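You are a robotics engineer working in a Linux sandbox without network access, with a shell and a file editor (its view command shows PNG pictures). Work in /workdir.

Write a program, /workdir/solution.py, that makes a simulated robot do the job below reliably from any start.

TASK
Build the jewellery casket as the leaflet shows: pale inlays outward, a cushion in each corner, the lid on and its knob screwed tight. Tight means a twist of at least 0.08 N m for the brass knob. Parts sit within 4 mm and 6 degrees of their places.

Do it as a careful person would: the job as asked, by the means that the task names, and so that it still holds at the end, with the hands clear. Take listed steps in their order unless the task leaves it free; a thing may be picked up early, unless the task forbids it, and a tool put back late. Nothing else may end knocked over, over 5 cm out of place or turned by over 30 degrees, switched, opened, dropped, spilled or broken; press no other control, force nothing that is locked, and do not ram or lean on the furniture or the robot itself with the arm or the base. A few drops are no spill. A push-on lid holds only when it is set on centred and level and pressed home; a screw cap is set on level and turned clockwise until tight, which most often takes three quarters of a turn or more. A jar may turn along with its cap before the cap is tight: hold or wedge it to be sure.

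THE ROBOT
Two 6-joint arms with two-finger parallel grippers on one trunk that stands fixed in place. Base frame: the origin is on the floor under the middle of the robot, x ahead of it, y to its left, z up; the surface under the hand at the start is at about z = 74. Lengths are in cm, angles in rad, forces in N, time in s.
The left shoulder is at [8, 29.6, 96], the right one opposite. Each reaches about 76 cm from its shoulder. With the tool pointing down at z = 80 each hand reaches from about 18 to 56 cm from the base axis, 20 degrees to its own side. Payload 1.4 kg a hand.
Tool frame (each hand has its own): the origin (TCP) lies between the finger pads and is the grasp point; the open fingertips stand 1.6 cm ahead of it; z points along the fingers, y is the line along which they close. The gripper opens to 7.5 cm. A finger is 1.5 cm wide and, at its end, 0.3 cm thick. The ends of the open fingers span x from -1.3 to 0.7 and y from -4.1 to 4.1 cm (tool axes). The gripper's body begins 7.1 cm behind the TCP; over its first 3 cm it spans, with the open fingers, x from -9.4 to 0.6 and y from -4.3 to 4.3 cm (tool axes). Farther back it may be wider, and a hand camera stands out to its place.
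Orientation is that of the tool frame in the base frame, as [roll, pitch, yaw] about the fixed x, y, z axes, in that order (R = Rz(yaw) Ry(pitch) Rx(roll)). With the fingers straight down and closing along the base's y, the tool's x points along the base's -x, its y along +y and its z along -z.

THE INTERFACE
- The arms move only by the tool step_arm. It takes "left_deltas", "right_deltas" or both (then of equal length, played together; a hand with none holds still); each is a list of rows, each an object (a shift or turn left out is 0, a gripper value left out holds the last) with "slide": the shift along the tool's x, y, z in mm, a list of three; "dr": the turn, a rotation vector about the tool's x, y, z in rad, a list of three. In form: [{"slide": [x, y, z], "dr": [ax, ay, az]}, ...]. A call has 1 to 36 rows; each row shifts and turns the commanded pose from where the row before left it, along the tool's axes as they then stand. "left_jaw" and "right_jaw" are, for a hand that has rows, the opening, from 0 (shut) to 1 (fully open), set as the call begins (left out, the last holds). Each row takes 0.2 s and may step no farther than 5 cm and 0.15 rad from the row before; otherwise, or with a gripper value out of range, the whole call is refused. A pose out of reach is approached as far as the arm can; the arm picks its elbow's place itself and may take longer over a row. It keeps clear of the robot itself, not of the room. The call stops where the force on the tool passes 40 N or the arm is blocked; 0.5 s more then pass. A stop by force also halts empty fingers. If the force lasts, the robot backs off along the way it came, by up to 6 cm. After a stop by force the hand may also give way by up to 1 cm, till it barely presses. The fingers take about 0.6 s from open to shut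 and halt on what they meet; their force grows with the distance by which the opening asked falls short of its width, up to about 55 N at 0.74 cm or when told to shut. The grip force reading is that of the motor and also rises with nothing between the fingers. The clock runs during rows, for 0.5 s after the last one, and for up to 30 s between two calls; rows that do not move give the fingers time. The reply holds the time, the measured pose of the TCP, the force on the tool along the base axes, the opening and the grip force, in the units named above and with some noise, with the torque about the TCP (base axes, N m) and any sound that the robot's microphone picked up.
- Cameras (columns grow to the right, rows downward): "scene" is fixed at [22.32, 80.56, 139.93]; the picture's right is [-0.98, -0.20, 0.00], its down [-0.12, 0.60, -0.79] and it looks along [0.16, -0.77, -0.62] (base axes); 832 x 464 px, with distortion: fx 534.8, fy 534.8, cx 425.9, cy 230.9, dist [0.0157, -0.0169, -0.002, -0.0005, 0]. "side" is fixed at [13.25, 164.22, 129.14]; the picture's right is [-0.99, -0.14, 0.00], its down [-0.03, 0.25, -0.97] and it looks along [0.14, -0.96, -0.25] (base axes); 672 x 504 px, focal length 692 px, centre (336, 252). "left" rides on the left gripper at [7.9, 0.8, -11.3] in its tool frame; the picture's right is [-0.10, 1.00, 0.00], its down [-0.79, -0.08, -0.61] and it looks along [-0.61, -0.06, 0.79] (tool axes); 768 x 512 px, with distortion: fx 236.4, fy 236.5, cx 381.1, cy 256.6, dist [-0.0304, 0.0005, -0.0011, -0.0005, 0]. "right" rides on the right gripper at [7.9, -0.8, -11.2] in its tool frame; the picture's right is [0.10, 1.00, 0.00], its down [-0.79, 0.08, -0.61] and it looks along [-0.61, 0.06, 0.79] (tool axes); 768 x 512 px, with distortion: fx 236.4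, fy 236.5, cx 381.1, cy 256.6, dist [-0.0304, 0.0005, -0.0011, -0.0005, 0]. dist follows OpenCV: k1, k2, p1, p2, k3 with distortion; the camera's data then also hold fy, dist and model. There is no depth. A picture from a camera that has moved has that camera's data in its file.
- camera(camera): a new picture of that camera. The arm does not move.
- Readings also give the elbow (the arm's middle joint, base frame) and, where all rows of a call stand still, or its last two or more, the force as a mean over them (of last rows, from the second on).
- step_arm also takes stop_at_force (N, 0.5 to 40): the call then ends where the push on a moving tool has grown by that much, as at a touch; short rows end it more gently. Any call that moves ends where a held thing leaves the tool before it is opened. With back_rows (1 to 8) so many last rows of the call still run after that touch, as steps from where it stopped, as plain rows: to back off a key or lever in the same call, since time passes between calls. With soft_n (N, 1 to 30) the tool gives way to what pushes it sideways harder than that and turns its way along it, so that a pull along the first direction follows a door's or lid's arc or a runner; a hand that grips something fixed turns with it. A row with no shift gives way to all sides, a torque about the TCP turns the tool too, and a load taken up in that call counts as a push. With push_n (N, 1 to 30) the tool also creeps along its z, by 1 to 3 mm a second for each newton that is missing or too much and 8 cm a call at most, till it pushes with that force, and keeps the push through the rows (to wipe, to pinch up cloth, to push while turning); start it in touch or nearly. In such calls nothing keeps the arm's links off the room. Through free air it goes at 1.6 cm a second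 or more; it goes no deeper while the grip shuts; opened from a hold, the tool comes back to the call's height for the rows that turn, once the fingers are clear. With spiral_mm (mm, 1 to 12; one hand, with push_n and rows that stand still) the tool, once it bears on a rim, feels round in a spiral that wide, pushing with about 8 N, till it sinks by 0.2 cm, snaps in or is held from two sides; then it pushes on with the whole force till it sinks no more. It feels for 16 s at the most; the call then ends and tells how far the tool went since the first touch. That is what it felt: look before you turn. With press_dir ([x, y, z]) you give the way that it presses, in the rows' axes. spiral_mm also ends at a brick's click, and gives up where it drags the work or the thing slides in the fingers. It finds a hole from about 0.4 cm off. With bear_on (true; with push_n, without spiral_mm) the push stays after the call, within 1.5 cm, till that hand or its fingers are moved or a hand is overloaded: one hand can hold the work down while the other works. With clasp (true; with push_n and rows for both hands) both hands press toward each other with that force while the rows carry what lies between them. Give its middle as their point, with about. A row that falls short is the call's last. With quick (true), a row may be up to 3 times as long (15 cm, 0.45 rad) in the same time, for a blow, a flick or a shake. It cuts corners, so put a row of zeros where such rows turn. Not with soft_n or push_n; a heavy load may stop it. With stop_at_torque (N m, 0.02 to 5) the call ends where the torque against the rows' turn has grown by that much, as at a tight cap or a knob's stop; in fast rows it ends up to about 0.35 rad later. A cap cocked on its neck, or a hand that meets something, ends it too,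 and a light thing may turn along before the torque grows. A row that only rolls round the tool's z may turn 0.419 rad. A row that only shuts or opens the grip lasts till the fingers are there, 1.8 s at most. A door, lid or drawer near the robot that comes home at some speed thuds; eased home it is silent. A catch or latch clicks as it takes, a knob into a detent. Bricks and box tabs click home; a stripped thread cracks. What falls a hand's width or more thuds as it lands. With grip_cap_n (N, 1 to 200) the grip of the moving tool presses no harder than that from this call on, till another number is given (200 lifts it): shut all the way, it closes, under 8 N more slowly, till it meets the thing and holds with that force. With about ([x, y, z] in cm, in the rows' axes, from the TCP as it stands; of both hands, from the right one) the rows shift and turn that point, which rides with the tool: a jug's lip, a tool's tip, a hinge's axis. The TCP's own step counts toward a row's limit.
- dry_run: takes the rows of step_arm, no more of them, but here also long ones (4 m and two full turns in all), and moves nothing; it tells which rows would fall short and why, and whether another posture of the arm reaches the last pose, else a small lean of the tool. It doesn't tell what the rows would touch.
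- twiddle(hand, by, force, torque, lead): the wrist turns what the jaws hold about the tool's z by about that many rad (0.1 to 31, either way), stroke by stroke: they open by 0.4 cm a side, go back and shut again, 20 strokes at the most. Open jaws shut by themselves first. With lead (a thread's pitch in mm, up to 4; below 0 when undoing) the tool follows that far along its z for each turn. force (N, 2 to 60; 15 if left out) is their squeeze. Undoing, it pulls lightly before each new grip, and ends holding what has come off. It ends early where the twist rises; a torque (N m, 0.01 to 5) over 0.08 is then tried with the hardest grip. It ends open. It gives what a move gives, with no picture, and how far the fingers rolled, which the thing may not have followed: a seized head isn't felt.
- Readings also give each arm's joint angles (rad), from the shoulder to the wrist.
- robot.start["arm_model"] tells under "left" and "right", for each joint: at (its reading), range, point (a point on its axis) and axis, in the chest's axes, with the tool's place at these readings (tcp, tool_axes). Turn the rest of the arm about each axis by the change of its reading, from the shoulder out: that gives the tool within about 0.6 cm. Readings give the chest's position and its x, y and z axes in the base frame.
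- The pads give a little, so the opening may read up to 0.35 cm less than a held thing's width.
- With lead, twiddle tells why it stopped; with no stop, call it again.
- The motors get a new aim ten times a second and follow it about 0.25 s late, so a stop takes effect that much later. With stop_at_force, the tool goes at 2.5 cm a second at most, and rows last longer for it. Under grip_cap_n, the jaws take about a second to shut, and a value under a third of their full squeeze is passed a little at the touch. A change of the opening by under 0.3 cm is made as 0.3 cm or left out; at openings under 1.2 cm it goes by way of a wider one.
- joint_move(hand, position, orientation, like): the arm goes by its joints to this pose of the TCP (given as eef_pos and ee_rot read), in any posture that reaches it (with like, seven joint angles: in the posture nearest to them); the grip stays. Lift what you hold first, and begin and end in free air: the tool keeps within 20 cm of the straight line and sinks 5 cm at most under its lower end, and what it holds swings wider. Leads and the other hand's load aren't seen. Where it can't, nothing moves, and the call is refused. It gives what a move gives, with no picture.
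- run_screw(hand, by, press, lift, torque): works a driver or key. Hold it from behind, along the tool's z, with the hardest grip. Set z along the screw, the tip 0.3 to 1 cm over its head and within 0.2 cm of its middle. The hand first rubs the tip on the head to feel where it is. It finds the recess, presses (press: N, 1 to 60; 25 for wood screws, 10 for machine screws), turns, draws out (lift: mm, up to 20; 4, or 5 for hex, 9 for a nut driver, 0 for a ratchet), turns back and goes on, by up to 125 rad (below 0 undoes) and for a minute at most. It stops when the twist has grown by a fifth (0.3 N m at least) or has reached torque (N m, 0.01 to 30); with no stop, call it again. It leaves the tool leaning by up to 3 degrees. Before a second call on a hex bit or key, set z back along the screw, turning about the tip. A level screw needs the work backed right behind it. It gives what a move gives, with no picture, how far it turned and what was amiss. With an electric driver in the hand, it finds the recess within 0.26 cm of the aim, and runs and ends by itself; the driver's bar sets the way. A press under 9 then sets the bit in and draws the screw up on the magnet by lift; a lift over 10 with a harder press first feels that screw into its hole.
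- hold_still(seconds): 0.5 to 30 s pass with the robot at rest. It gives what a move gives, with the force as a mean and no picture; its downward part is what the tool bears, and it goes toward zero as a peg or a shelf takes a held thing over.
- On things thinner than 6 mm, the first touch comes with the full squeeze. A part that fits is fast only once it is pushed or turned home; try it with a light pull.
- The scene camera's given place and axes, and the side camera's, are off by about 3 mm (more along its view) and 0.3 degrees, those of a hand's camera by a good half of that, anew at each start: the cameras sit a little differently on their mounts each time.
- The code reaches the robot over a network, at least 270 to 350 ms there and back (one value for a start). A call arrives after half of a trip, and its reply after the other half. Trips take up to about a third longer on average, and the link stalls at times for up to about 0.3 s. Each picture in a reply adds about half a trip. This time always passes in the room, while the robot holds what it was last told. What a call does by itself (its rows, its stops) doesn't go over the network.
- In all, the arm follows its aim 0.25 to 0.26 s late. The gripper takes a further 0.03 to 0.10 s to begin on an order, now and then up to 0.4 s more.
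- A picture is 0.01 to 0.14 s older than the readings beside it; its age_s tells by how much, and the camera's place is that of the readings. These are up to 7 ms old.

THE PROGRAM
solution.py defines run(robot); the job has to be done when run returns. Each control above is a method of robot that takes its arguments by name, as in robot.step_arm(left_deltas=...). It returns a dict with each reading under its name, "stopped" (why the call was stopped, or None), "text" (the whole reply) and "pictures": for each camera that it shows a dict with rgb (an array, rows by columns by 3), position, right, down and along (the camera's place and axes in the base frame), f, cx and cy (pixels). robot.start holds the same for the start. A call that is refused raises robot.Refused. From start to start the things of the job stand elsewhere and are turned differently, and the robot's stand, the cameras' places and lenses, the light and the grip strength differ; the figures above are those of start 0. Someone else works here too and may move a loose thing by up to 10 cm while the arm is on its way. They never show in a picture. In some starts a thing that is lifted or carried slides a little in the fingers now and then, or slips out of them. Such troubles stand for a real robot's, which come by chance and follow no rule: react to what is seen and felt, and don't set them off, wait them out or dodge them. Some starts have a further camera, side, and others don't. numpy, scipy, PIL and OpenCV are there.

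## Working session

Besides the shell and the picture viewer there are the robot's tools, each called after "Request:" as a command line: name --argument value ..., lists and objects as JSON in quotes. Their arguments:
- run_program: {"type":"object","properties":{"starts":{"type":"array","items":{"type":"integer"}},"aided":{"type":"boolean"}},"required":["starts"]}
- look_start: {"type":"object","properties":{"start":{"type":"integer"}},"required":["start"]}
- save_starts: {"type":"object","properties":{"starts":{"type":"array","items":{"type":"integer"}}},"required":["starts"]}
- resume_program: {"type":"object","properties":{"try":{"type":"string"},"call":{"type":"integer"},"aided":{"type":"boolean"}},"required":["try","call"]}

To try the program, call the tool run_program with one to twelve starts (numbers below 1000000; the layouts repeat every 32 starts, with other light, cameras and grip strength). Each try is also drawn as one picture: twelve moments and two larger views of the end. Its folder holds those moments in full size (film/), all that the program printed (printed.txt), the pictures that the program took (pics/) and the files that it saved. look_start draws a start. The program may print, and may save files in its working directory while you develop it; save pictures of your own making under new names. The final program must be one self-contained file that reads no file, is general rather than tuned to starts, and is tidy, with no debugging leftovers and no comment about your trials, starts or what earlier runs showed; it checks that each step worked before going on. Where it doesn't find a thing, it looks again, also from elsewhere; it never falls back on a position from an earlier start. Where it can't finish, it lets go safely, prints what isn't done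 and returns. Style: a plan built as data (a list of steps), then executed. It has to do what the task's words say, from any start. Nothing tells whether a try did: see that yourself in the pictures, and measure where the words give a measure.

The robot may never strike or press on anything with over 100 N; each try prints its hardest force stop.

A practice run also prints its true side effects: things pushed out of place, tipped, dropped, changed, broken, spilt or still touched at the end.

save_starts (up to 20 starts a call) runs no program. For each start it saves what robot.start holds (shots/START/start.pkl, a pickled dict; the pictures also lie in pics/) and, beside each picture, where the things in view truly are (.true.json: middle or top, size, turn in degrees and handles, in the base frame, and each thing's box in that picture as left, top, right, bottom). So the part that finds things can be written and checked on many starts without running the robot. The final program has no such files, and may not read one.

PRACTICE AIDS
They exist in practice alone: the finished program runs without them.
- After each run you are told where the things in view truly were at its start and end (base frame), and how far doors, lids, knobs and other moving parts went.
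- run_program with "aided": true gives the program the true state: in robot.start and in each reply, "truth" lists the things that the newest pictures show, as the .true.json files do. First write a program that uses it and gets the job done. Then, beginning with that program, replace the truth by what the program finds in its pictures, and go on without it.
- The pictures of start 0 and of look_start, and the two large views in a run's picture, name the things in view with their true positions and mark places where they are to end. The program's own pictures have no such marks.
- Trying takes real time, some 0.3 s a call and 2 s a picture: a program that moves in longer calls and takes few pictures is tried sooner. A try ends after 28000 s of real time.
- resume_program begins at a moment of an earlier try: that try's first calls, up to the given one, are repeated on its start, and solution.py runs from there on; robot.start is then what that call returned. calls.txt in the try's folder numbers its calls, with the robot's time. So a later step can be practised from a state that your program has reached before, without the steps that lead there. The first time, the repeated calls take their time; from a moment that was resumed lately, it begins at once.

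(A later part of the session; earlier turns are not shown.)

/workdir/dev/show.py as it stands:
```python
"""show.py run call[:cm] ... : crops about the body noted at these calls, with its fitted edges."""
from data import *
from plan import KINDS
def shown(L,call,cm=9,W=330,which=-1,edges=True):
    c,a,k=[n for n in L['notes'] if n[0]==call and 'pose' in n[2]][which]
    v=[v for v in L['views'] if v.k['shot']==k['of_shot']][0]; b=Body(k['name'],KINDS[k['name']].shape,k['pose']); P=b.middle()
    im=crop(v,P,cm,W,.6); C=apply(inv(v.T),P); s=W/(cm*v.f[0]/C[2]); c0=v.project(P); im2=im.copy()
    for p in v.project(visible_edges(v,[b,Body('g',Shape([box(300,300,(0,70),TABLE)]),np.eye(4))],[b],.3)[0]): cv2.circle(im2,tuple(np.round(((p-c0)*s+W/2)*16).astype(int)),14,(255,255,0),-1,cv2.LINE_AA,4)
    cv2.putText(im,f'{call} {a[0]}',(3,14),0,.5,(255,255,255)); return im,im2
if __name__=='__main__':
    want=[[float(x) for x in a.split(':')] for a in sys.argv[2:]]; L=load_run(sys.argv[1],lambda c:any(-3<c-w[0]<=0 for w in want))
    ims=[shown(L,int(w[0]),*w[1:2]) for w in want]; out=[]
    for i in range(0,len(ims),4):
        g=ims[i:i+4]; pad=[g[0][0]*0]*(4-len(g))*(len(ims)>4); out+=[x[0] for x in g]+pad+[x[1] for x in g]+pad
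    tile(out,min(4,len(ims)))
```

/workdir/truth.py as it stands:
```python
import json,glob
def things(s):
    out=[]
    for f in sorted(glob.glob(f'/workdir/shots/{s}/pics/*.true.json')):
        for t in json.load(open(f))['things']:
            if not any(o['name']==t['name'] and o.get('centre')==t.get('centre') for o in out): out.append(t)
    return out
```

```bash
cd /workdir && cat src/find.py
```

```text
from itertools import islice, product
from see import *

# ---------------------------------------------------------------- finding things

STREWN = {'cushion': 4, 'knob': 1, 'post': 4}


def kit_as_laid_out(S):
    """The bench at S with the panels and dividers in their rack and the lid on its rest."""
    names = ('long panel',) * 2 + ('short panel',) * 2 + ('long divider',) + ('cross divider',) * 2
    racked = [Body(name, shape, S @ frame((RACK_X - k * RACK_PITCH, RACK_Y, MAT_Z)), True)
              for k, (name, shape) in enumerate(zip(names, RACKED))]
    return [Body('table', TABLE_TOP, S), Body('bench', BENCH, S, True), *racked, Body('lid', LID, S @ frame(LID_REST), True)]


def find_bench(view):
    """The bench frame as a fixed camera sees it, or None."""
    ground = np.c_[grid(np.arange(-26, 18, 1.5), np.arange(-42, 43, 1.5))]
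    length, mat, _, _ = cast(kit_as_laid_out(np.eye(4)), 1e3 * Z, np.c_[ground, np.full(len(ground), MAT_Z - 1e3)])
    P = np.c_[ground, 1e3 + length * (MAT_Z - 1e3)]
    want = np.stack([np.select([mat == FELT, mat == TABLE], [1, -1], -0.3),
                     np.select([mat == VELVET, mat == WALNUT], [6, -3], 0)], 1)
    maps = cv2.GaussianBlur(felt_and_velvet(view), (0, 0), 2)
    maps = np.pad(maps[1:-1, 1:-1], ((1, 1), (1, 1), (0, 0))).astype(np.float32)

    def pose(x):
        return frame((x[0], x[1], 0), rz(x[2]))

    def score(x):
        return (view.sample(view.project(apply(pose(x), P))[None], maps)[0] * want).sum()

    best = max(grid(np.arange(30, 72, 2.5), np.arange(-25, 26, 2.5), (-0.15, 0, 0.15)), key=score)
    for step in (1, 0.5, 0.2):
        best = max(best + grid(*[np.arange(-2, 3) * step * unit_ for unit_ in (1, 1, 0.04)]), key=score)
    bodies = kit_as_laid_out(pose(best))
    view.T = view.told
    share, count = align(view, [view], bodies, bodies[1:], [1, 1, 1, 0.01, 0.01, 0.01], (10, 6, 3, 2))
    S = view.told @ inv(view.T) @ pose(best)
    eye = view.told[:3, 3]
    centre = eye + (apply(S, MAT_Z * Z) - eye) * (MAT_Z - eye[2]) / (apply(S, MAT_Z * Z) - eye)[2]
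    return pose((*centre[:2], heading(S))) if share > 0.45 and count > 200 else None


def ramp(x, zero, one):
    return np.clip((x - zero) / (one - zero), 0, 1)


def ground(S, P, bodies=()):
    """Height of the table, the mat or the casket's base under points; or of its lid, if that is on and among the bodies."""
    x, y, _ = apply(inv(S), P).T
    on_mat = (x > MAT_X[0]) & (x < MAT_X[1]) & (np.abs(y) < MAT_Y)
    deck = LID_Z + LID_TOP if any(b.shape is LID and b.seat is not None for b in bodies) else FLOOR_Z
    return np.select([(np.abs(x) < 7.2) & (np.abs(y) < 9.6), on_mat], [deck, MAT_Z], TABLE_Z)


def flat_level(S, P):
    """The height at which a cushion with its middle at P lies flat; None if it may lean on an edge there."""
    inner, outer = (ground(S, P + turned([(radius, 0)])) for radius in (0.9, 2.7))
    return inner.min() if inner.min() == outer.max() else None


def clues(view, bodies):
    """At half size: how far each pixel speaks for an unknown post, cushion, knob or paper, and its known depth."""
    h, w = view.h // 2, view.w // 2
    uv = grid(np.arange(h), np.arange(w))[:, ::-1] * 2 + 0.5
    free = ~view.mask[:2 * h:2, :2 * w:2]
    depth, mat = np.zeros((h, w), np.float32), np.full((h, w), UNKNOWN)
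    depth[free], hit, _, normal = cast(bodies, view.T[:3, 3], view.rays(uv[free.ravel()]))
    mat[free] = np.where(np.isin(hit, (BEECH, MAPLE)) & (normal[:, 2] < 0.5) | (hit == STEEL), WALNUT, hit)
    level = np.log(cv2.resize(view.rgb[:2 * h, :2 * w], (w, h), interpolation=cv2.INTER_AREA) + 8.)
    if (mat == FELT).sum() < 200:
        return np.zeros((h, w, 5), np.float32)
    level -= np.median(level[mat == FELT], 0)
    red, yellow, light = level[..., 0] - level[..., 1], level[..., 1] - level[..., 2], level.mean(2)

    def near(*materials):
        return cv2.dilate(np.isin(mat, materials).astype(np.uint8), np.ones((3, 3)))

    velvet = ramp(red - yellow, 0.6, 0.9)
    dark = np.maximum(ramp(light - 1.5 * red, -0.45, -0.85), 1 - near(TABLE, BEECH, MAPLE, PAPER, UNKNOWN))
    brass = ramp(yellow - 0.8 * red + 0.15 * np.minimum(light + 0.3, 0), 0.03, 0.2) * ramp(red, 0.05, 0.15)
    walnut = ramp(red, 0.1, 0.22) * ramp(red + yellow, 0.1, 0.25) * (1 - velvet) * dark
    walnut *= 1 - brass * ramp(light, -0.8, -0.4)
    paper = ramp(yellow + red, 0.2, 0.08) * ramp(red, 0.05, 0.1) * ramp(light, -0.6, -0.3)
    # Walnut may gleam, so what is darker than the table or the paper behind it is no sign against a post.
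    bare = np.maximum(ramp(light, 0.05, 0.4), 1 - near(TABLE, PAPER))
    maps = [match * (1 - near(material)) * (1 - 0.3 * near(PAPER, UNKNOWN)) - (1 - match) * doubt for match, material, doubt
            in ((walnut, WALNUT, bare), (velvet, VELVET, 1), (brass, BRASS, 0.4), (paper, UNKNOWN, 1))]
    return np.dstack([*maps, depth]).astype(np.float32)


def support(sights, P, kind):
    """From -1 to 1: how well the views agree that the points are filled by that kind of thing."""
    flat, total, weight = P.reshape(-1, 3), 0, 0.8
    for view, maps in sights:
        C = apply(inv(view.T), flat)
        u, v = np.round((view.pixels(C).T - 0.5) / 2).astype(int)
        inside = (u >= 0) & (v >= 0) & (u < maps.shape[1]) & (v < maps.shape[0]) & (np.abs(C[:, 0]) < 2 * C[:, 2])
        found = maps[v * inside, u * inside]
        seen = inside & (found[:, -1] > C[:, 2] - 0.3)
        total, weight = total + found[:, kind] * seen, weight + seen * np.maximum(np.abs(found[:, kind]), 0.3)
    return (total / weight).reshape(P.shape[:-1])


def find_leaflet(S, views, bodies):
    """The leaflet, where its lower part shows as paper against the table."""
    sights = [(view, clues(view, bodies)) for view in views]
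    sheet = grid((0,), np.arange(-20, 21, 2.), (0.4, 1, 2, 4, 7, 10))

    def pose(x):
        return S @ frame((x[0], x[1], TABLE_Z), rz(x[2]) @ ry(LEAFLET_LEAN))

    def best_of(options):
        return options[support(sights, np.array([apply(pose(x), points) for x in options]), 3).dot(weight).argmax()]

    around = np.vstack([grid((0,), (-23, -22, 22, 23), (0.4, 1, 2, 4, 7, 10)),
                        grid((-1, -2), np.arange(-20, 21, 2.), (0,)) @ ry(LEAFLET_LEAN)])
    points, weight = np.vstack([sheet, around]), np.r_[np.ones(len(sheet)), -np.ones(len(around))]
    best = best_of(grid(np.arange(13, 28, 1.), np.arange(-21, 22, 3.), np.arange(-0.4, 0.41, 0.05)))
    for step in (1, 0.4):
        best = best_of(best + grid(*[np.arange(-3, 4) * step * scale for scale in (0.6, 1.2, 0.03)]))
    return Body('leaflet', LEAFLET, pose(best))


def candidates(S, sights, bodies, name):
    """Yields the likeliest poses of unknown things of that name, each with a score."""
    cell, heights = 0.3, np.arange(0.8, 6, 0.7)
    table = next(b.T for b in bodies if b.name == 'table')
    area = grid((TABLE_EDGE - 1, 24), (-48, 48), (0,))
    lo, hi = np.sort(np.vstack([area, apply(inv(S) @ table, area)]), 0)[[0, -1]]
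    xs, ys = np.arange(max(lo[0], 16.6 - S[0, 3]), hi[0], cell), np.arange(lo[1], hi[1], cell)
    P = apply(S, grid(xs, ys, (0,)))
    P[:, 2] = ground(S, P, bodies)
    P, layers = P.reshape(len(xs), len(ys), 3), {}

    def filled(points, least=-1):
        """For each place on the ground, the mean support at these points about it."""
        total = 0
        for x, y, z in points:
            k = np.abs(heights - z).argmin()
            if k not in layers:
                layer = support(sights, P + heights[k] * Z, ('post', 'cushion', 'knob').index(name))
                for leaflet in (b for b in bodies if b.name == 'leaflet'):
                    behind, along, _ = np.moveaxis(apply(inv(leaflet.T), P + heights[k] * Z), -1, 0)
                    layer[(behind > -0.5) & (np.abs(along) < 21)] = -0.3
                layers[k] = np.pad(cv2.blur(layer.astype(np.float32), (3, 3)), 16)
            i, j = 16 + round(x / cell), 16 + round(y / cell)
            total = total + layers[k][i:i + len(xs), j:j + len(ys)].clip(least)
        return total / len(points)

    if name == 'post':
        poses = [np.eye(4)] + [frame(z * Z, rz(yaw) @ ry(tilt * DEG)) @ frame(-3.3 * Z)
                               for z, tilt in ((POST_HALF, 90), (1.9, 90), (2.5, 60))
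                               for yaw in np.arange(12 if tilt == 90 else 24) * np.pi / 12]
        core, around = grid((0,), (0,), (1.5, 2.5, 3.5, 4.5, 5.5)), grid((0,), (-1.9, 1.9), (1.5, 3.5, 5.5))
        scores = [np.minimum(filled(apply(T, core[:3])), filled(apply(T, core[2:]))) - 0.1 * (T[2, 3] > 1 or T[2, 2] > 0.1)
                  - filled(np.vstack([apply(T, around), apply(T, around @ rz(np.pi / 2))[3:]]), 0) for T in poses]
        scores[0] += 0.2
    else:
        inner, outer, levels = (1.5, 3.6, (0.8, 2.2)) if name == 'cushion' else (0.8, 2.4, (1.5, 2.2))
        poses = [np.eye(4)]
        scores = [filled(turned([(r, z) for r in (inner / 2, inner) for z in levels])[::5])
                  - filled(turned([(outer, z) for z in levels])[::4], 0)]
    borne = (apply(inv(table), P)[..., 0] > TABLE_EDGE + 0.3) | (P[..., 2] > TABLE_Z)
    scores = np.array([cv2.GaussianBlur(score, (0, 0), 1) for score in scores]) * borne
    # The shadow of the platform looks like a thing that lies along it.
    scores[1:, P[..., 0] < 18.5] = 0
    while scores.max() > 0.05:
        k, i, j = np.unravel_index(scores.argmax(), scores.shape)
        yield frame(P[i, j], S[:3, :3]) @ poses[k], scores.max()
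        reach = {'post': 3.4 if k else 2, 'cushion': 3.8, 'knob': 2.5}[name]
        scores[:, np.linalg.norm(P - P[i, j], axis=2) < reach] = 0


def overlaps(body, others):
    """Whether the core of a body would lie inside, right against or under any of the others."""
    bounds = body.shape.bounds
    core = apply(body.T, bounds.mean(0) + grid(*[(-0.3, 0, 0.3)] * 3) * np.maximum(bounds[1] - bounds[0], 2.4))
    inside = any((b.shape.material(apply(inv(b.T), core)) != AIR).mean() > 0.2 for b in others)
    sky = body.middle() + 100 * Z
    return inside or (cast(others, sky, core[core[:, 2] > body.middle()[2] - 0.01] - sky)[0] < 1).mean() > 0.2


def grounded(S, body, bodies):
    """Whether a body reaches down to the ground."""
    P = apply(body.T, body.shape.P)
    return (P[:, 2] - ground(S, P, bodies)).min() < 0.9


def upright(T):
    return T[2, 2] > 0.9


def fallen(body):
    return body.name in ('post', 'knob') and not upright(body.T)


def lying(shape, place, yaw, lift=0., roll=0.):
    """The pose of a post or the knob that lies with its middle over a place on the ground, its top end lifted so far."""
    half, tall = shape.P[:, 0].max(), shape.bounds[1, 2]
    return frame(place + (half + 2.1 * lift) * Z, rz(yaw) @ ry(np.pi / 2 - lift) @ rz(roll)) @ frame(-tall / 2 * Z)


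def resting_poses(S, body, bodies, closely=False):
    """The ways that a thing which was only roughly found may lie; a toppled knob is told only if seen closely."""
    T, middle = body.T, body.middle()
    places = [np.r_[middle[:2], level] for level in np.unique(ground(S, middle + turned([(1.2, 0)]), bodies))]
    if body.name == 'post' and fallen(body):
        yaws = np.arctan2(T[1, 2], T[0, 2]) + grid((0, np.pi), (-0.1, 0, 0.1)).sum(1)
        lifts = (0, 0.15, 0.35, 0.6) if apply(inv(S), middle)[0] > MAT_X[1] else (0,)
        return [T] + [lying(POST, *way) for way in product(places, yaws, lifts) if way[2] < 0.2 or np.cos(way[1]) > 0.5]
    if body.name == 'knob':
        toppled = [lying(KNOB, place, yaw * DEG) for place in places for yaw in range(0, 360, 10) if closely]
        return [frame(place) for place in places] + toppled
    if body.name == 'post':
        return [frame(place, T[:3, :3] @ rz(a)) for place in places for a in np.arange(4) * np.pi / 8]
    rim = apply(T, turned([(3.2, 0)]))
    fall = ((ground(S, rim).mean() - ground(S, rim))[:, None] * (rim - T[:3, 3])).sum(0)
    leans = [T]
    if fall.any():
        leans.append(frame(np.r_[T[:2, 3], 74.8], expm(0.4 * unit(np.cross(Z, fall))) @ T[:3, :3]))
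    return [lean @ frame(R=rz(a)) for lean in leans for a in np.arange(5) * np.pi / 10]


def turn_by_grooves(post, views, bodies, evidence):
    """Turns a post about its axis by quarters till its grooves are where the views have uneven faces.

    The evidence from earlier views is a vector toward the grooved faces; the post keeps the sum in its own frame.
    """
    across, others = (-0.66, 0.66, -0.24, 0, 0.24), [b for b in bodies if b is not post]
    patches = [(grid((-POST_HALF,), across, np.arange(2, 5.8, 0.6)), -X), (grid((-0.74, -0.66), across, (POST_TALL,)), Z)]
    turns = [post.T @ frame(R=rz(k * np.pi / 2)) for k in range(4)]
    for T, view, (patch, normal) in product(turns, views, patches):
        P, eye = apply(T, patch), view.T[:3, 3]
        facing = unit(eye - P.mean(0)) @ T[:3, :3] @ normal
        if facing > 0.2 and view.shows(P).all() and (cast(others, eye, P - eye)[0] > 1).all():
            uv, rim = view.project(P), np.abs(patch[:, 1]) > 0.5
            tones = tone(view.sample(uv[None])[0])
            middle = [tones[patch[:, 1] == a].mean(0) - tones[rim].mean(0) for a in across[2:]]
            size = np.linalg.norm(uv[patch[:, 1] == across[0]] - uv[patch[:, 1] == across[1]], axis=1).mean()
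            uneven = ramp(np.linalg.norm(middle, axis=1).mean(), 0.02, 0.25) - 0.25
            evidence = evidence - ramp(size, 3, 15) * facing * uneven * T[:3, 0]
    post.T = min(turns, key=lambda T: evidence @ T[:3, :2] @ (1, 1))
    post.grooves = (evidence @ post.T[:3, :3]).clip(-1, 0) * (1, 1, 0)


def onto_button(cushion, view, bodies, reach=1.0):
    """Shifts a cushion in the plane of its top till its brass button is where a view has it; tells whether it has."""
    top = grid(*[np.arange(-reach, reach + 0.01, 0.05)] * 2, (CUSHION_TALL + 0.14,))
    rings = turned([(0.08, 0), (0.17, 0), (0.62, 0)])[::5]
    P, eye = apply(cushion.T, top), view.T[:3, 3]
    top = top[view.shows(P) & (cast([b for b in bodies if b is not cushion], eye, P - eye)[0] > 1)]
    if not len(top):
        return False
    colours = np.log(view.sample(view.project(apply(cushion.T, top[:, None] + rings))) + 8)
    pallor = colours[..., 1] - colours[..., 0]
    contrast = pallor[:, :16].mean(1) - np.sort(pallor[:, 16:], 1)[:, -2]
    weight = (contrast - 0.6 * contrast.max()).clip(0) * (np.linalg.norm(top - top[contrast.argmax()], axis=1) < 0.4)
    note('button', contrast.max(), 10 * top[contrast.argmax(), :2])  # dev
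    if contrast.max() > 0.25:
        cushion.T = cushion.T @ frame(weight @ top * (1, 1, 0) / weight.sum())
    return contrast.max() > 0.25


def scatter(span, step=0.15):
    return grid(*[np.arange(-span, span + 0.01, step)] * 2, (0,))


def stand_on_ground(S, body, views, bodies, sigma):
    """Finds whether a thing that stands near the edge of the mat is on it or beside it."""
    T, fits = body.T, []
    if set(ground(S, T[:3, 3] + turned([(1.5, 0)]))) == {TABLE_Z, MAT_Z}:
        for level in TABLE_Z, MAT_Z:
            best_fit(body, views, bodies, [frame((*T[:2, 3], level), T[:3, :3])], scatter(1.35), sigma)
            borne = level in ground(S, body.T[:3, 3] + turned([(0.15, 0)]))
            fits.append((borne, agreement(body, views, bodies)[0][0], body.T))
        note('levels', [(f[0], round(f[1]), apply(inv(S), f[2][:3, 3])) for f in fits])  # dev
        body.T = max(fits, key=lambda fit: fit[:2])[2]


def on_the_ground(T, shift=0.4, turn=0.3):
    """How far a thing at T may be off that can only have slid and turned on the ground."""
    return np.kron(np.eye(2), T[:3, :3].T) * (shift, shift, 0.025, 0.004, 0.004, turn)


def refine(S, body, views, bodies, starts=None, span=0.3):
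    """Fits a strewn thing to the views, from the best of some poses and of shifts within a span."""
    views = [view for view in views if view.shows(apply(body.T, grid(*body.shape.bounds.T))).any()]
    sigma = [0.5, 0.5, 0.3, 0.2, 0.2, 0.3] if body.name == 'cushion' else on_the_ground
    if body.name == 'post' and fallen(body) and all(view.sure for view in views):
        sigma = [0.3, 0.3, 0.5, 0.12, 0.12, 0.05]
    evidence = body.T[:3, :3] @ body.grooves
    best_fit(body, views, bodies, starts or [body.T], scatter(span), sigma, 5)
    if body.name != 'cushion' and upright(body.T):
        stand_on_ground(S, body, views, bodies, sigma)
    if body.name == 'post':
        turn_by_grooves(body, views, bodies, evidence)
        align(body, views, bodies, [body], sigma, (2,))
    if body.name == 'cushion':
        level = flat_level(S, body.middle())
        if level:
            flat = [frame((*body.middle()[:2], level), rz(heading(body.T) + turn)) for turn in (-0.3, 0, 0.3)]
            best_fit(body, views, bodies, flat, scatter(0.9), [0.3, 0.3, 0.01, 0.003, 0.003, 0.3], 2)
    body.merit = merit(body, views, bodies)


def find_loose(S, views, bodies, name, shape, count):
    """Up to so many things of that name that the views show and that are not among the bodies yet."""
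    sights, found = [(view, clues(view, bodies)) for view in views], []
    for T, score in islice(candidates(S, sights, bodies, name), 2 * count + 7):
        body = Body(name, shape, T)
        if score < 0.1 or len(found) >= count and score + 0.8 < found[count - 1][0]:
            break
        known = bodies + [b for _, b in found]
        refine(S, body, views, known + [body], resting_poses(S, body, known), 1.35)
        note('candidate', name, score, body.merit, body.grooves, apply(inv(S), body.middle()), body.T[2, 2], grounded(S, body, known), overlaps(body, known))  # dev
        if body.merit > 0.04 and grounded(S, body, known) and not overlaps(body, known):
            found = sorted(found + [(score + 2.5 * body.merit, body)], key=lambda f: -f[0])
    return [body for _, body in found[:count]]
```

```bash
cd /workdir && grep -v "follow\|look \|TEXT\|rebase\|scene\|jaw" runs/039_start5020/notes.txt | awk -F'[][]' '$2>=815 && $2<=905' | cut -c1-190 | head -70
```

```text
[818] inspect knob True 0.419 [0. 0. 0.] 69 [ 0.3 -0.8  0.   0.   0.   0. ]
[821] inspect knob True 0.423 [0. 0. 0.] 77 [-0.3 -0.6  0.   0.   0.   0. ]
[823] nudged 1.2 0.7 hover 0.265
[830] held 0.326 [-1.56 -0.18 -0.19 -0.    0.    0.  ]
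[833] made up [ 4. -3.  8.  2. -3.  2.]
[835] held -0.003 [ 0.17  0.    0.25  0.   -0.    0.  ]
[838] held 0.0 [ 0.17  0.    0.25 -0.    0.   -0.  ]
[838] aim lid [-0.85 -0.45] 0.0
[842] nudged 2.2 0.6 1.3 0.8 0.2 hover 4.698
[844] landed [ 0.95  0.19 10.91 -0.05  0.47  0.12]
[847] held 0.014 [ 0.06 -0.    0.08 -0.    0.   -0.  ]
[847] aim lid [-0.77 -0.34] 0.0
[848] nudged 1.1 0.3 hover 4.273
[850] landed [ 2.51  0.39  3.79 -0.34  0.46 -0.  ]
[856] knob 4.2 0.035 lid 0.468 [-0.91 -1.45 -0.05  0.01  0.11  0.08]
[856] TROUBLE the knob has not stayed on its stud
[857] CHECKPOINT knob
[857] choose knob 0 0 [[1.37]]
[857] move left [46.85  8.6  84.03] [46.94  8.71 82.36] True 0.0 tool [  0.   -10.   -25.97]
[864] inspect knob True 0.29 [0. 0. 0.] 57 [5.5 7.1 0.  0.  0.  0. ]
[866] inspect knob True 0.299 [0. 0. 0.] 67 [-1.2  0.   0.   0.   0.   0. ]
[871] nudged 1.2 2.6 2.8 1.8 0.3 hover -1.988
[877] held 0.267 [ 0.38 -0.13  0.65  0.    0.    0.  ]
[880] held 0.272 [ 0. -0.  0. -0.  0. -0.]
[883] held 0.276 [ 0. -0.  0.  0.  0.  0.]
[883] aim lid [-1.49 -1.48] 0.0
[884] nudged 2.8 0.4 hover 2.93
[886] landed [ 0.73 -0.65 10.17 -0.32  0.91 -0.38]
[889] held 0.279 [-0.  0.  0. -0.  0. -0.]
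[889] aim lid [-1.59 -1.44] 0.0
[893] nudged 3.5 0.7 0.6 1.2 0.6 hover 4.293
[895] landed [ 3.03  0.81 10.19 -0.01 -0.05  0.2 ]
[898] held 0.255 [ 0.05 -0.    0.3   0.    0.   -0.  ]
[898] aim lid [-1.6  -1.47] 0.0
[902] nudged 4.5 2.2 1.4 0.7 0.3 hover 7.454
[904] landed [-1.17 -0.9   9.84 -0.37  1.44 -0.07]
```

```bash
cd /workdir && sed -n 1,300p src/see.py
```

```text
from functools import cached_property
import cv2
from kit import *

# ---------------------------------------------------------------- fitting the model to pictures

# Slices through a finger in the tool frame: z, least x, greatest x, inner y, outer y.
FINGER = np.array([(1.6, -0.5, 0.7, 0.0, 0.3), (0.0, -2.0, 0.8, 0.07, 0.87), (-2.0, -4.0, 0.85, 0.16, 1.66),
                   (-4.3, -8.5, 1.0, 0.26, 2.76), (-6.9, -9.2, 0.7, 0.3, 2.8)])
# The outline that a hand's camera sees of a wide open finger: up the pad's far edge, round the tip and down its back.
FINGER_OUTLINE = np.array([(-4, 3.95, -2), (-0.5, 3.73, 1.56), (0.6, 3.8, 1.56), (0.6, 4.06, 1.56), (0.6, 4.33, -0.15),
                           (0.6, 4.68, -1.6)])


class View:
    """A picture, with the camera's pose as told and as fitted (T)."""

    def __init__(self, picture):
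        self.rgb = np.asarray(picture['rgb'], np.uint8)
        self.h, self.w = self.rgb.shape[:2]
        self.f = np.array([picture['f'], picture.get('fy', picture['f'])])
        self.c = np.array([picture['cx'], picture['cy']])
        self.dist = np.array(picture.get('dist', np.zeros(5)), float)
        U, _, V = np.linalg.svd(np.stack([picture['right'], picture['down'], picture['along']], 1))
        self.told = self.T = frame(picture['position'], U @ V)
        self.mask, self.sure = np.zeros((self.h, self.w), bool), True

    def pixels(self, C):
        """Pixels of points given in the camera's frame."""
        xy = np.clip(C[..., :2] / np.maximum(C[..., 2:], 1e-3), -2.6, 2.6)
        x, y = xy[..., 0], xy[..., 1]
        k1, k2, p1, p2, k3 = self.dist
        r = x * x + y * y
        g = 1 + r * (k1 + r * (k2 + r * k3))
        return np.stack([x * g + 2 * p1 * x * y + p2 * (r + 2 * x * x),
                         y * g + p1 * (r + 2 * y * y) + 2 * p2 * x * y], -1) * self.f + self.c

    def project(self, P):
        return self.pixels(apply(inv(self.T), P))

    def rays(self, uv):
        C = np.ones((len(uv), 3))
        C[:, :2] = (uv - self.c) / self.f
        for _ in range(4):
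            C[:, :2] += (uv - self.pixels(C)) / self.f
        return C @ self.T[:3, :3].T

    def shows(self, P, margin=3):
        """Which points lie inside the picture and off the masked part."""
        C = apply(inv(self.T), P)
        uv = self.pixels(C)
        spread = np.linalg.norm(C[:, :2] / np.maximum(C[:, 2:], 1e-3) * self.f / (self.w, self.h), axis=1)
        ok = ((C[:, 2] > 2) & (spread < 0.9) & (uv > margin).all(1)
              & (uv < (self.w - 1 - margin, self.h - 1 - margin)).all(1))
        u, v = np.round(uv[ok]).astype(int).T
        ok[ok] = ~self.mask[v, u]
        return ok

    @cached_property
    def colours(self):
        return self.rgb.astype(np.float32)

    @cached_property
    def yellowness(self):
        """A grey picture in which brass is light, whatever it mirrors."""
        ratio = cv2.medianBlur((self.colours[..., 1] + 10) / (self.colours[..., 2] + 10), 3)
        return np.dstack([50 * ratio.clip(0.5, 2.2) - 12] * 3)

    def sample(self, uv, image=None):
        uv, image = uv.astype(np.float32), self.colours if image is None else image
        return cv2.remap(image, uv[..., 0], uv[..., 1], cv2.INTER_LINEAR, borderMode=cv2.BORDER_REPLICATE)

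    def mask_out(self, solids, margin):
        """Masks convex solids, each given by its corners."""
        mask = self.mask.astype(np.uint8)
        for P in solids:
            cv2.fillConvexPoly(mask, cv2.convexHull(np.round(self.project(P)).astype(np.int32)), 1)
        self.mask = cv2.dilate(mask, np.ones((margin, margin))) > 0


def gripper_solids(gap):
    """The corners of the convex pieces of the fingers and the gripper's body, in the tool frame."""
    solids = [grid((-9, 1.0), (-5, 5), (-7.5, -5.7)), grid((-8, 0.8), (-3.6, 3.6), (-13, -7))]
    for side in (-1, 1):
        rings = [grid(s[1:3], side * (gap / 2 + s[3:]), s[:1]) for s in FINGER]
        solids += [np.vstack(pair) for pair in zip(rings, rings[1:])]
    return solids


def tone(colour):
    """Log brightness and red-green balance: what edges are told by."""
    level = np.log(colour + 12)
    return np.stack([level.mean(-1), 2.5 * (level[..., 1] - level[..., 0])], -1)


def outline(view, skins):
    """Evenly spread points and directions along the outline that convex skins have in a view."""
    points, directions = [], []
    hulls = [P[cv2.convexHull(view.project(P).astype(np.float32), returnPoints=False)[:, 0]] for P in skins]
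    for P in hulls:
        D = np.roll(P, -1, 0) - P
        ends = np.r_[0, np.cumsum(np.linalg.norm(D, axis=1))]
        at = np.interp(np.arange(0.1, ends[-1], 0.3 / len(skins)), ends, np.arange(len(ends)))
        i = at.astype(int)
        rim = P[i] + (at - i)[:, None] * D[i]
        others = [view.project(other).astype(np.float32) for other in hulls if other is not P]
        free = [all(cv2.pointPolygonTest(other, uv, False) < 0 for other in others) for uv in view.project(rim).tolist()]
        points.append(rim[free])
        directions.append(unit(D[i])[free])
    return np.vstack(points), np.vstack(directions)


def visible_edges(view, bodies, wanted, room=2.0):
    """Edge points of the wanted bodies that show a clean step, with their normals and that step."""
    rounded = bool(wanted[0].shape.skins)
    if rounded:
        P, D = outline(view, [apply(wanted[0].T, skin) for skin in wanted[0].shape.skins])
        bodies = [b for b in bodies if b is not wanted[0]]
    else:
        P = np.vstack([apply(b.T, b.shape.P) for b in wanted])
        D = np.vstack([b.shape.D @ b.T[:3, :3].T for b in wanted])
    eye = view.T[:3, 3]
    i = np.flatnonzero(view.shows(P))
    rays = P[i] - eye
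    i = i[cast(bodies, eye, rays)[0] > 1 - (0.3 if rounded else 0.03) / np.linalg.norm(rays, axis=1)]
    uv = view.project(P[i])
    normal = unit(view.project(P[i] + 0.01 * D[i]) - uv)[:, ::-1] * (1, -1)
    if wanted[0].shape is KNOB:
        return P[i], normal, np.tile((-0.4, 0.), (len(i), 1))
    probes = uv[:, None] + np.array([-room, -0.25, 0.25, room])[:, None] * normal[:, None]
    _, mat, _, N = cast(bodies, eye, view.rays(probes.reshape(-1, 2)))
    mat, N = mat.reshape(-1, 4), N.reshape(-1, 4, 3)
    if rounded:
        mat[:, :2], N[:, :2] = wanted[0].shape.mat[0], 0.5 * Z
    even = ((mat[:, ::2] == mat[:, 1::2]) & (np.abs(N[:, ::2] - N[:, 1::2]).sum(2) < 0.3)).all(1)
    shade = tone(COLOURS[mat[:, 1:3]] * (0.55 + 0.45 * N[:, 1:3, 2:].clip(-0.5, 1)))
    step = shade[:, 1] - shade[:, 0]
    ok = even & (np.linalg.norm(step, axis=1) > 0.2) & ((mat != UNKNOWN).all(1) | (not wanted[0].firm))
    return P[i][ok], normal[ok], step[ok]


def finger_edges(view):
    """Edge points of both open fingers, with their normals and steps, for a view posed in the tool frame."""
    sides = list(zip(FINGER_OUTLINE, FINGER_OUTLINE[1:], (12, 4, 2, 8, 7)))
    P = np.vstack([np.linspace(a, b, n + 2)[1:-1] for a, b, n in sides])
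    D = np.vstack([np.tile(unit(b - a), (n, 1)) for a, b, n in sides])
    P, D = np.vstack([P, P * (1, -1, 1)]), np.vstack([D, D * (-1, 1, -1)])
    return P, unit(view.project(P + 0.01 * D) - view.project(P))[:, ::-1] * (1, -1), np.tile((0.6, 0.), (len(P), 1))


def find_edges(view, P, normal, step, reach):
    """Searches along each normal for the expected step; gives its pixel and a weight."""
    def profile(at, offsets):
        line = at[:, None] + offsets[:, None] * normal[:, None]
        return sum(view.sample(line + a * normal[:, None, ::-1] * (-1, 1)) for a in (-1.2, 0, 1.2)) / 3

    if not len(P):
        return np.zeros((0, 2)), np.zeros(0)
    pitch, k = (0.5, 3) if reach < 9 else (1.0, 2)
    n = round(reach / pitch) + k + 1
    offsets, at = np.arange(-n, n + 1) * pitch, view.project(P)
    tones = tone(profile(at, offsets))
    rise, e = tones[:, 2 * k:] - tones[:, :-2 * k], unit(step)[:, None]
    score = (rise * e).sum(2) - 0.4 * np.abs(rise[..., 0] * e[..., 1] - rise[..., 1] * e[..., 0])
    offsets, peak = offsets[k:-k], np.zeros(score.shape, bool)
    peak[:, 1:-1] = (score[:, 1:-1] >= score[:, :-2]) & (score[:, 1:-1] > score[:, 2:])
    worth = np.minimum(score / np.linalg.norm(step, axis=1)[:, None], 1) * np.exp(-0.5 * (offsets / reach) ** 2)
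    worth = np.where(peak & (score > 0.12), worth, 0)
    at, worth = at + offsets[worth.argmax(1), None] * normal, worth.max(1)
    near = np.arange(-5, 6) * 0.5
    for _ in range(2 if reach < 9 else 0):
        c = profile(at, near)
        w = np.maximum((np.diff(c, axis=1) * (c[:, 8] - c[:, 2])[:, None]).sum(2), 0) ** 2 * np.hanning(12)[1:-1]
        at = at + ((w * (near[1:] - 0.25)).sum(1) / (w.sum(1) + 1e-9))[:, None] * normal
    return at, np.where(worth > 0.2, np.minimum(1.5 * worth, 1), 0)


def tones_across(view, body, P, normal, shifts):
    """For each shift of a body's edge points, the tones at two pixels on either side of each."""
    line = view.project(P + shifts[:, None])[:, :, None] + np.array([-2, -1, 1, 2])[:, None] * normal[:, None]
    image = view.yellowness if body.shape is KNOB else view.colours
    return tone(view.sample(line.reshape(len(shifts), -1, 2), image)).reshape(len(shifts), -1, 4, 2)


def align_brass(knob, views, bodies, root, prior):
    """Shifts the knob till its outline best parts yellow from less yellow; root weighs its way from the prior."""
    for step in (0.1, 0.03):
        shifts = grid(*[np.arange(-4, 5) * step] * 3)
        total = -0.3 * ((apply(inv(prior), knob.T[:3, 3] + shifts) @ root[:, :3].T) ** 2).sum(1)
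        for view in views:
            P, normal, _ = visible_edges(view, bodies, [knob])
            if len(P):
                level = tones_across(view, knob, P, normal, shifts)[..., 0]
                total += (level @ (0.5, 0.5, -0.5, -0.5)).clip(-0.3, 0.45).sum(1)
        knob.T = shifted(knob.T, shifts[total.argmax()])


def align(thing, views, bodies, wanted, sigma, reaches, prior=None):
    """Moves thing (a view, or the one wanted body) till the wanted edges lie on those in the views.

    sigma is how far it may be from the prior along and about its own axes: six numbers, a root of their
    covariance, or a function that gives either for a pose. Gives the share of edge points that match, and how many do.
    """
    prior = thing.T if prior is None else prior
    sigma = sigma(prior) if callable(sigma) else sigma
    root = np.linalg.inv(np.diag(sigma) if np.ndim(sigma) == 1 else sigma)
    if wanted[0].shape is KNOB:
        return align_brass(thing, views, bodies, root, prior)
    return align_edges(thing, views, lambda view: visible_edges(view, bodies, wanted), root, reaches, prior)


def align_edges(thing, views, edges, root, reaches, prior):
    """Does the work of align, given a function that tells the edges that a view should show."""
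    def misses(T):
        out = []
        for view, (P, normal, at) in zip(views, found):
            to_camera = inv(T) if thing is view else inv(view.T) @ T @ inv(start)
            out.append(((view.pixels(apply(to_camera, P)) - at) * normal).sum(1))
        return np.concatenate(out)

    for reach in reaches:
        start, found, weight = thing.T, [], []
        for view in views:
            P, normal, step = edges(view)
            at, w = find_edges(view, P, normal, step, reach)
            found.append((P, normal, at))
            weight.append(w)
        weight = np.concatenate([[], *weight])
        if weight.sum() < 4:
            return 0., 0
        for scale in (reach / 2, reach / 3, reach / 5, max(reach / 8, 0.4)):
            r = misses(thing.T)
            J = np.stack([(misses(moved(thing.T, 1e-4 * d)) - r) / 1e-4 for d in np.eye(6)], 1)
            w = weight / (1 + (r / scale) ** 2) ** 2 / max(scale, 0.7) ** 2
            off = twist(np.eye(4), inv(prior) @ thing.T)
            thing.T = moved(thing.T, -np.linalg.solve(J.T @ (J * w[:, None]) + root.T @ root,
                                                      J.T @ (w * r) + root.T @ root @ off))
    matched = (np.abs(misses(thing.T)) < 1) & (weight > 0)
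    return matched.mean(), matched.sum()


def agreement(body, views, bodies, shifts=np.zeros((1, 3))):
    """For each shift, how many more of a body's edge points the views bear out than not; and how many they show."""
    total, count = np.zeros(len(shifts)), 0
    for view in views:
        P, normal, step = visible_edges(view, bodies, [body], 1.5)
        if len(P):
            tones = tones_across(view, body, P, normal, shifts)
            rise = ((tones[:, :, 2:] - tones[:, :, :2]) * unit(step)[:, None]).sum(3).max(2)
            total += (np.clip(rise / (0.6 * np.linalg.norm(step, axis=1).clip(0, 0.6)), -0.3, 1) - 0.45).sum(1)
            count += len(P)
    return total, count


def merit(body, views, bodies):
    """About 0.3 for a body that is where the views show it, and below zero for one that is not."""
    score, count = agreement(body, views, bodies)
    return score[0] / (count + 20)


def best_fit(body, views, bodies, starts, shifts, sigma, tries=3):
    """Fits a body from the most promising of some poses, each tried with all the shifts; gives its merit."""
    tried, fits = [], []
    for body.T in starts:
        scores, _ = agreement(body, views, bodies, shifts)
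        tried.append((scores.max(), shifted(body.T, shifts[scores.argmax()])))
    for _, body.T in sorted(tried, key=lambda fit: -fit[0])[:tries]:
        align(body, views, bodies, [body], sigma, (5, 3, 2))
        fits.append((agreement(body, views, bodies)[0], body.T))
    body.T = max(fits, key=lambda fit: fit[0])[1]
    return merit(body, views, bodies)


def felt_and_velvet(view):
    """How green and how red each pixel is, each from 0 to 1."""
    r, g, b = np.moveaxis(np.log(cv2.GaussianBlur(view.colours, (0, 0), 1.2) + 6), -1, 0)
    return np.dstack([np.minimum(g - r + 0.03, g - b - 0.05) / 0.08, (r - 2 * g + b - 0.5) / 0.2]).clip(0, 1)


def aim_roughly(view, bodies, span=0.14):
    """Turns the camera till felt and velvet lie where the picture has them."""
    uv = grid(np.arange(4, view.w, 9), np.arange(4, view.h, 9))
    rays = view.rays(uv[~view.mask[uv[:, 1], uv[:, 0]]].astype(float))
    length, mat, _, _ = cast(bodies, view.T[:3, 3], rays)
    known = (mat != UNKNOWN) & (length < 90)
    if known.sum() < 50:
        return
    P = (view.T[:3, 3] + length[:, None] * rays)[known]
    want = np.stack([np.where(mat[known] == FELT, 1, -1), np.where(mat[known] == VELVET, 2, -1)], 1)
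    maps = np.dstack([cv2.GaussianBlur(felt_and_velvet(view), (0, 0), 3), np.ones((view.h, view.w))])
    maps[view.mask] = 0
    maps = np.pad(maps[1:-1, 1:-1], ((1, 1), (1, 1), (0, 0))).astype(np.float32)

    def score(T):
        m = view.sample(view.pixels(apply(inv(T), P))[None], maps)[0]
        return ((2 * m[:, :2] - m[:, 2:]) * want).sum() / max(m[:, 2].sum(), 0.7 * len(P))

    for step, n in ((span / 3, 3), (span / 7, 1), (span / 14, 1)):
        turns = grid(*[np.arange(-n, n + 1) * step] * 3)
        view.T = max((moved(view.T, np.r_[0, 0, 0, turn]) for turn in turns), key=score)
```

```bash
cd /workdir/dev && cat data.py shw.py ed.py near.py ch.py | cut -c1-260
```

```text
from dbg import *
from hand import *
import glob,os,sys,json
sys.path.insert(0,'/workdir')
from truth import things
STATE['quiet']=True
def load_pic(f):
    c=json.load(open(f[:-4]+'.json')); c['rgb']=cv2.imread(f)[...,::-1].copy(); return c
def load_run(d,calls=None):
    L=pickle.load(open(f'/workdir/runs/{d}/log.pkl','rb')); views=[]
    files=[f for f in sorted(glob.glob(f'/workdir/runs/{d}/pics/*.png'),key=lambda f:int(os.path.basename(f).split('_')[0]))]
    first=os.path.basename(files[0]).split('_')[0]; files=[f for f in files if os.path.basename(f).split('_')[0]!=first or not L['start']['pictures']]
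    for c,a,k in L['notes']:
        if ('pic' in k or 'shot' in k) and (calls is None or calls(c)):
            v=View(k['pic'] if 'pic' in k else load_pic(files[k['shot']-1])); v.T=k['T']; m=k['mask'] if 'pic' in k else np.frombuffer(zlib.decompress(k['mask']),np.uint8)
            v.mask=np.unpackbits(m)[:v.h*v.w].reshape(v.h,v.w)>0; v.call=c; v.what=a; v.k=k; views.append(v)
    L['views']=views; return L
def true_base(s):
    lid=[x for x in things(s%32) if x['name']=='casket lid'][0]['centre']; return np.array([lid[0]-3.7,lid[1]+25,0])
def bgr(v): return (255*(v.rgb/255)**.7).astype(np.uint8)[...,::-1].copy()
def bench_of(L): return find_bench(View(L['start']['pictures']['scene']))
def true_loose(s,S):
    """True things expressed in the frame in which the run saw the bench (upright ones only are exact)."""
    M=S@frame(-true_base(s)); out=[]
    for t in things(s%32):
        if t['name']=='corner post': out.append(('post',M@frame(t['centre'],rz(t['yaw']*DEG)),t))
        if 'cushion' in t['name']: out.append(('cushion',M@frame(t['centre'],rz(t['yaw']*DEG)),t))
    return out
RUNS=[d for d in sorted(os.listdir('/workdir/runs')) if d[:3] in('009','010')]
def crop(v,P,cm=9,W=220,gamma=.8):
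    C=apply(inv(v.T),P); c=v.project(P); s=W/(cm*v.f[0]/max(C[2],1))
    im=cv2.warpAffine(v.rgb.astype(np.float32),np.array([[s,0,W/2-s*c[0]],[0,s,W/2-s*c[1]]]),(W,W),flags=cv2.INTER_CUBIC)
    return (255*(im.clip(0,255)/255)**gamma).astype(np.uint8)[...,::-1].copy()
def load_ck(f):
    import kit, job
    class U(pickle.Unpickler):
        def persistent_load(s,n): return None if n in('robot','view') else getattr(kit,n)
    J=U(open(f,'rb')).load()
    for b in J['world'].bodies: b.__dict__.setdefault('stops',[])
    return J
"""shw.py run call[:cm] ... : like show.py, but the hand camera's picture (top) with fitted edges (below)."""
from data import *
from plan import KINDS
def shown(L,call,cm=9,W=330):
    c,a,k=[n for n in L['notes'] if n[0]==call and 'pose' in n[2]][-1]
    v=[v for v in L['views'] if v.k['shot']<=k['of_shot'] and v.what[0]=='look'][-1]; b=Body(k['name'],KINDS[k['name']].shape,k['pose']); P=b.middle()
    im=crop(v,P,cm,W,.6); C=apply(inv(v.T),P); s=W/(cm*v.f[0]/C[2]); c0=v.project(P); im2=im.copy()
    for p in v.project(visible_edges(v,[b,Body('g',Shape([box(300,300,(0,70),TABLE)]),np.eye(4))],[b],.3)[0]): cv2.circle(im2,tuple(np.round(((p-c0)*s+W/2)*16).astype(int)),14,(255,255,0),-1,cv2.LINE_AA,4)
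    cv2.putText(im,f'{call} {a[0]}',(3,14),0,.5,(255,255,255)); return im,im2
if __name__=='__main__':
    want=[[float(x) for x in a.split(':')] for a in sys.argv[2:]]; L=load_run(sys.argv[1],lambda c:any(-3<c-w[0]<=0 for w in want))
    ims=[shown(L,int(w[0]),*w[1:2]) for w in want]; out=[]
    for i in range(0,len(ims),4):
        g=ims[i:i+4]; pad=[g[0][0]*0]*(4-len(g))*(len(ims)>4); out+=[x[0] for x in g]+pad+[x[1] for x in g]+pad
    tile(out,min(4,len(ims)))
def sub(f,a,b,n=1):
    f='/workdir/src/'+f+'.py'; s=open(f).read(); assert s.count(a)>=1,(f,a); assert n==0 or s.count(a)==1,(f,a,'many'); open(f,'w').write(s.replace(a,b))
def span(f,a,b,new):
    f='/workdir/src/'+f+'.py'; s=open(f).read(); i=s.index(a); j=s.index(b,i) if b else len(s); open(f,'w').write(s[:i]+new+s[j:])
from data import *
from plan import *
J=load_ck(sys.argv[1]); W,H=J['world'],J['hands']
b=[b for b in W.loose(sys.argv[2]) if b.T[0,3]<20.5][int(sys.argv[3])]; print(b.middle(),heading(b.T)/DEG,b.barred); k=KINDS[b.name]
rows=[]
for skew in np.array((0,-12,12,-24,24,-36,36))*DEG:
  for j,p in enumerate(k.pinches):
    T=skewed(b.T,p,skew)@p
    if T[2,2]>-0.45: continue
    for h in H:
        out=[]
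        for dz in (0,1.5):
            q=h.joints_for(shifted(T,dz*Z),np.zeros(6),2); sp=np.minimum(q-h.chain.limits[:,0],h.chain.limits[:,1]-q)
            out+=[sp.min(),sp.argmin(),body_distance(h.chain.forward(q))]
        if min(out[0],out[3])>-0.05 and min(out[2],out[5])>-0.2:
            wide=k.opening+2*abs(skew)
            r=W.room(T,k.width,wide,W.cloud(T[:3,3],[b])); own=W.room(T,wide,wide,apply(b.T,b.shape.P))[0]
            rows.append((min(out[2],out[5]),h.side,round(skew/DEG),j,'pitch',round(np.arccos(-T[2,2])/DEG),'z',T[:3,2].round(1),'x',T[:3,0].round(1),np.round(out,2),'room',np.round(r,2),round(own,2),'strain',round(strain(h,T),1),round(strain(h,shifted(T,1.5*Z)
rows.sort(key=lambda r:-r[0])
for r in rows[:30]: print(*r[1:])
from data import *
from plan import *
J=load_ck(sys.argv[1]); W,H=J['world'],J['hands']; STATE['quiet']=True
bodies=W.loose(sys.argv[2])
for b in bodies: b.barred=[]; print(b.middle(),heading(b.T)/DEG,'cost',picking_costs(H,b).min(1),b.skew/DEG)
m=choose(H,bodies)
if m: print(m.hand.side,m.body.middle(),m.target[:3,3],m.final,m.body.skew/DEG,m.body.endwise,'pick tool',Rotation.from_matrix((m.body.T@m.pinch)[:3,:3]@DOWN).as_euler('xyz')/DEG)
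else: print(None)
```

```bash
cd /workdir/dev && python shw.py 039_start5020 830:8 835:8 838:8 847:8 && echo ok; cd /workdir; grep -h "\] held" runs/039_start*/notes.txt | awk '{print $3}' | sort -n | awk '{a[NR]=$1} END{for(i=1;i<=20;i++) printf "%s ", a[int(NR*i/100)+1]; print NR}'
```

```text
ok
-0.081 -0.002 0.014 0.07 0.084 0.093 0.101 0.105 0.114 0.121 0.125 0.129 0.136 0.14 0.148 0.157 0.162 0.165 0.178 0.183 596
```

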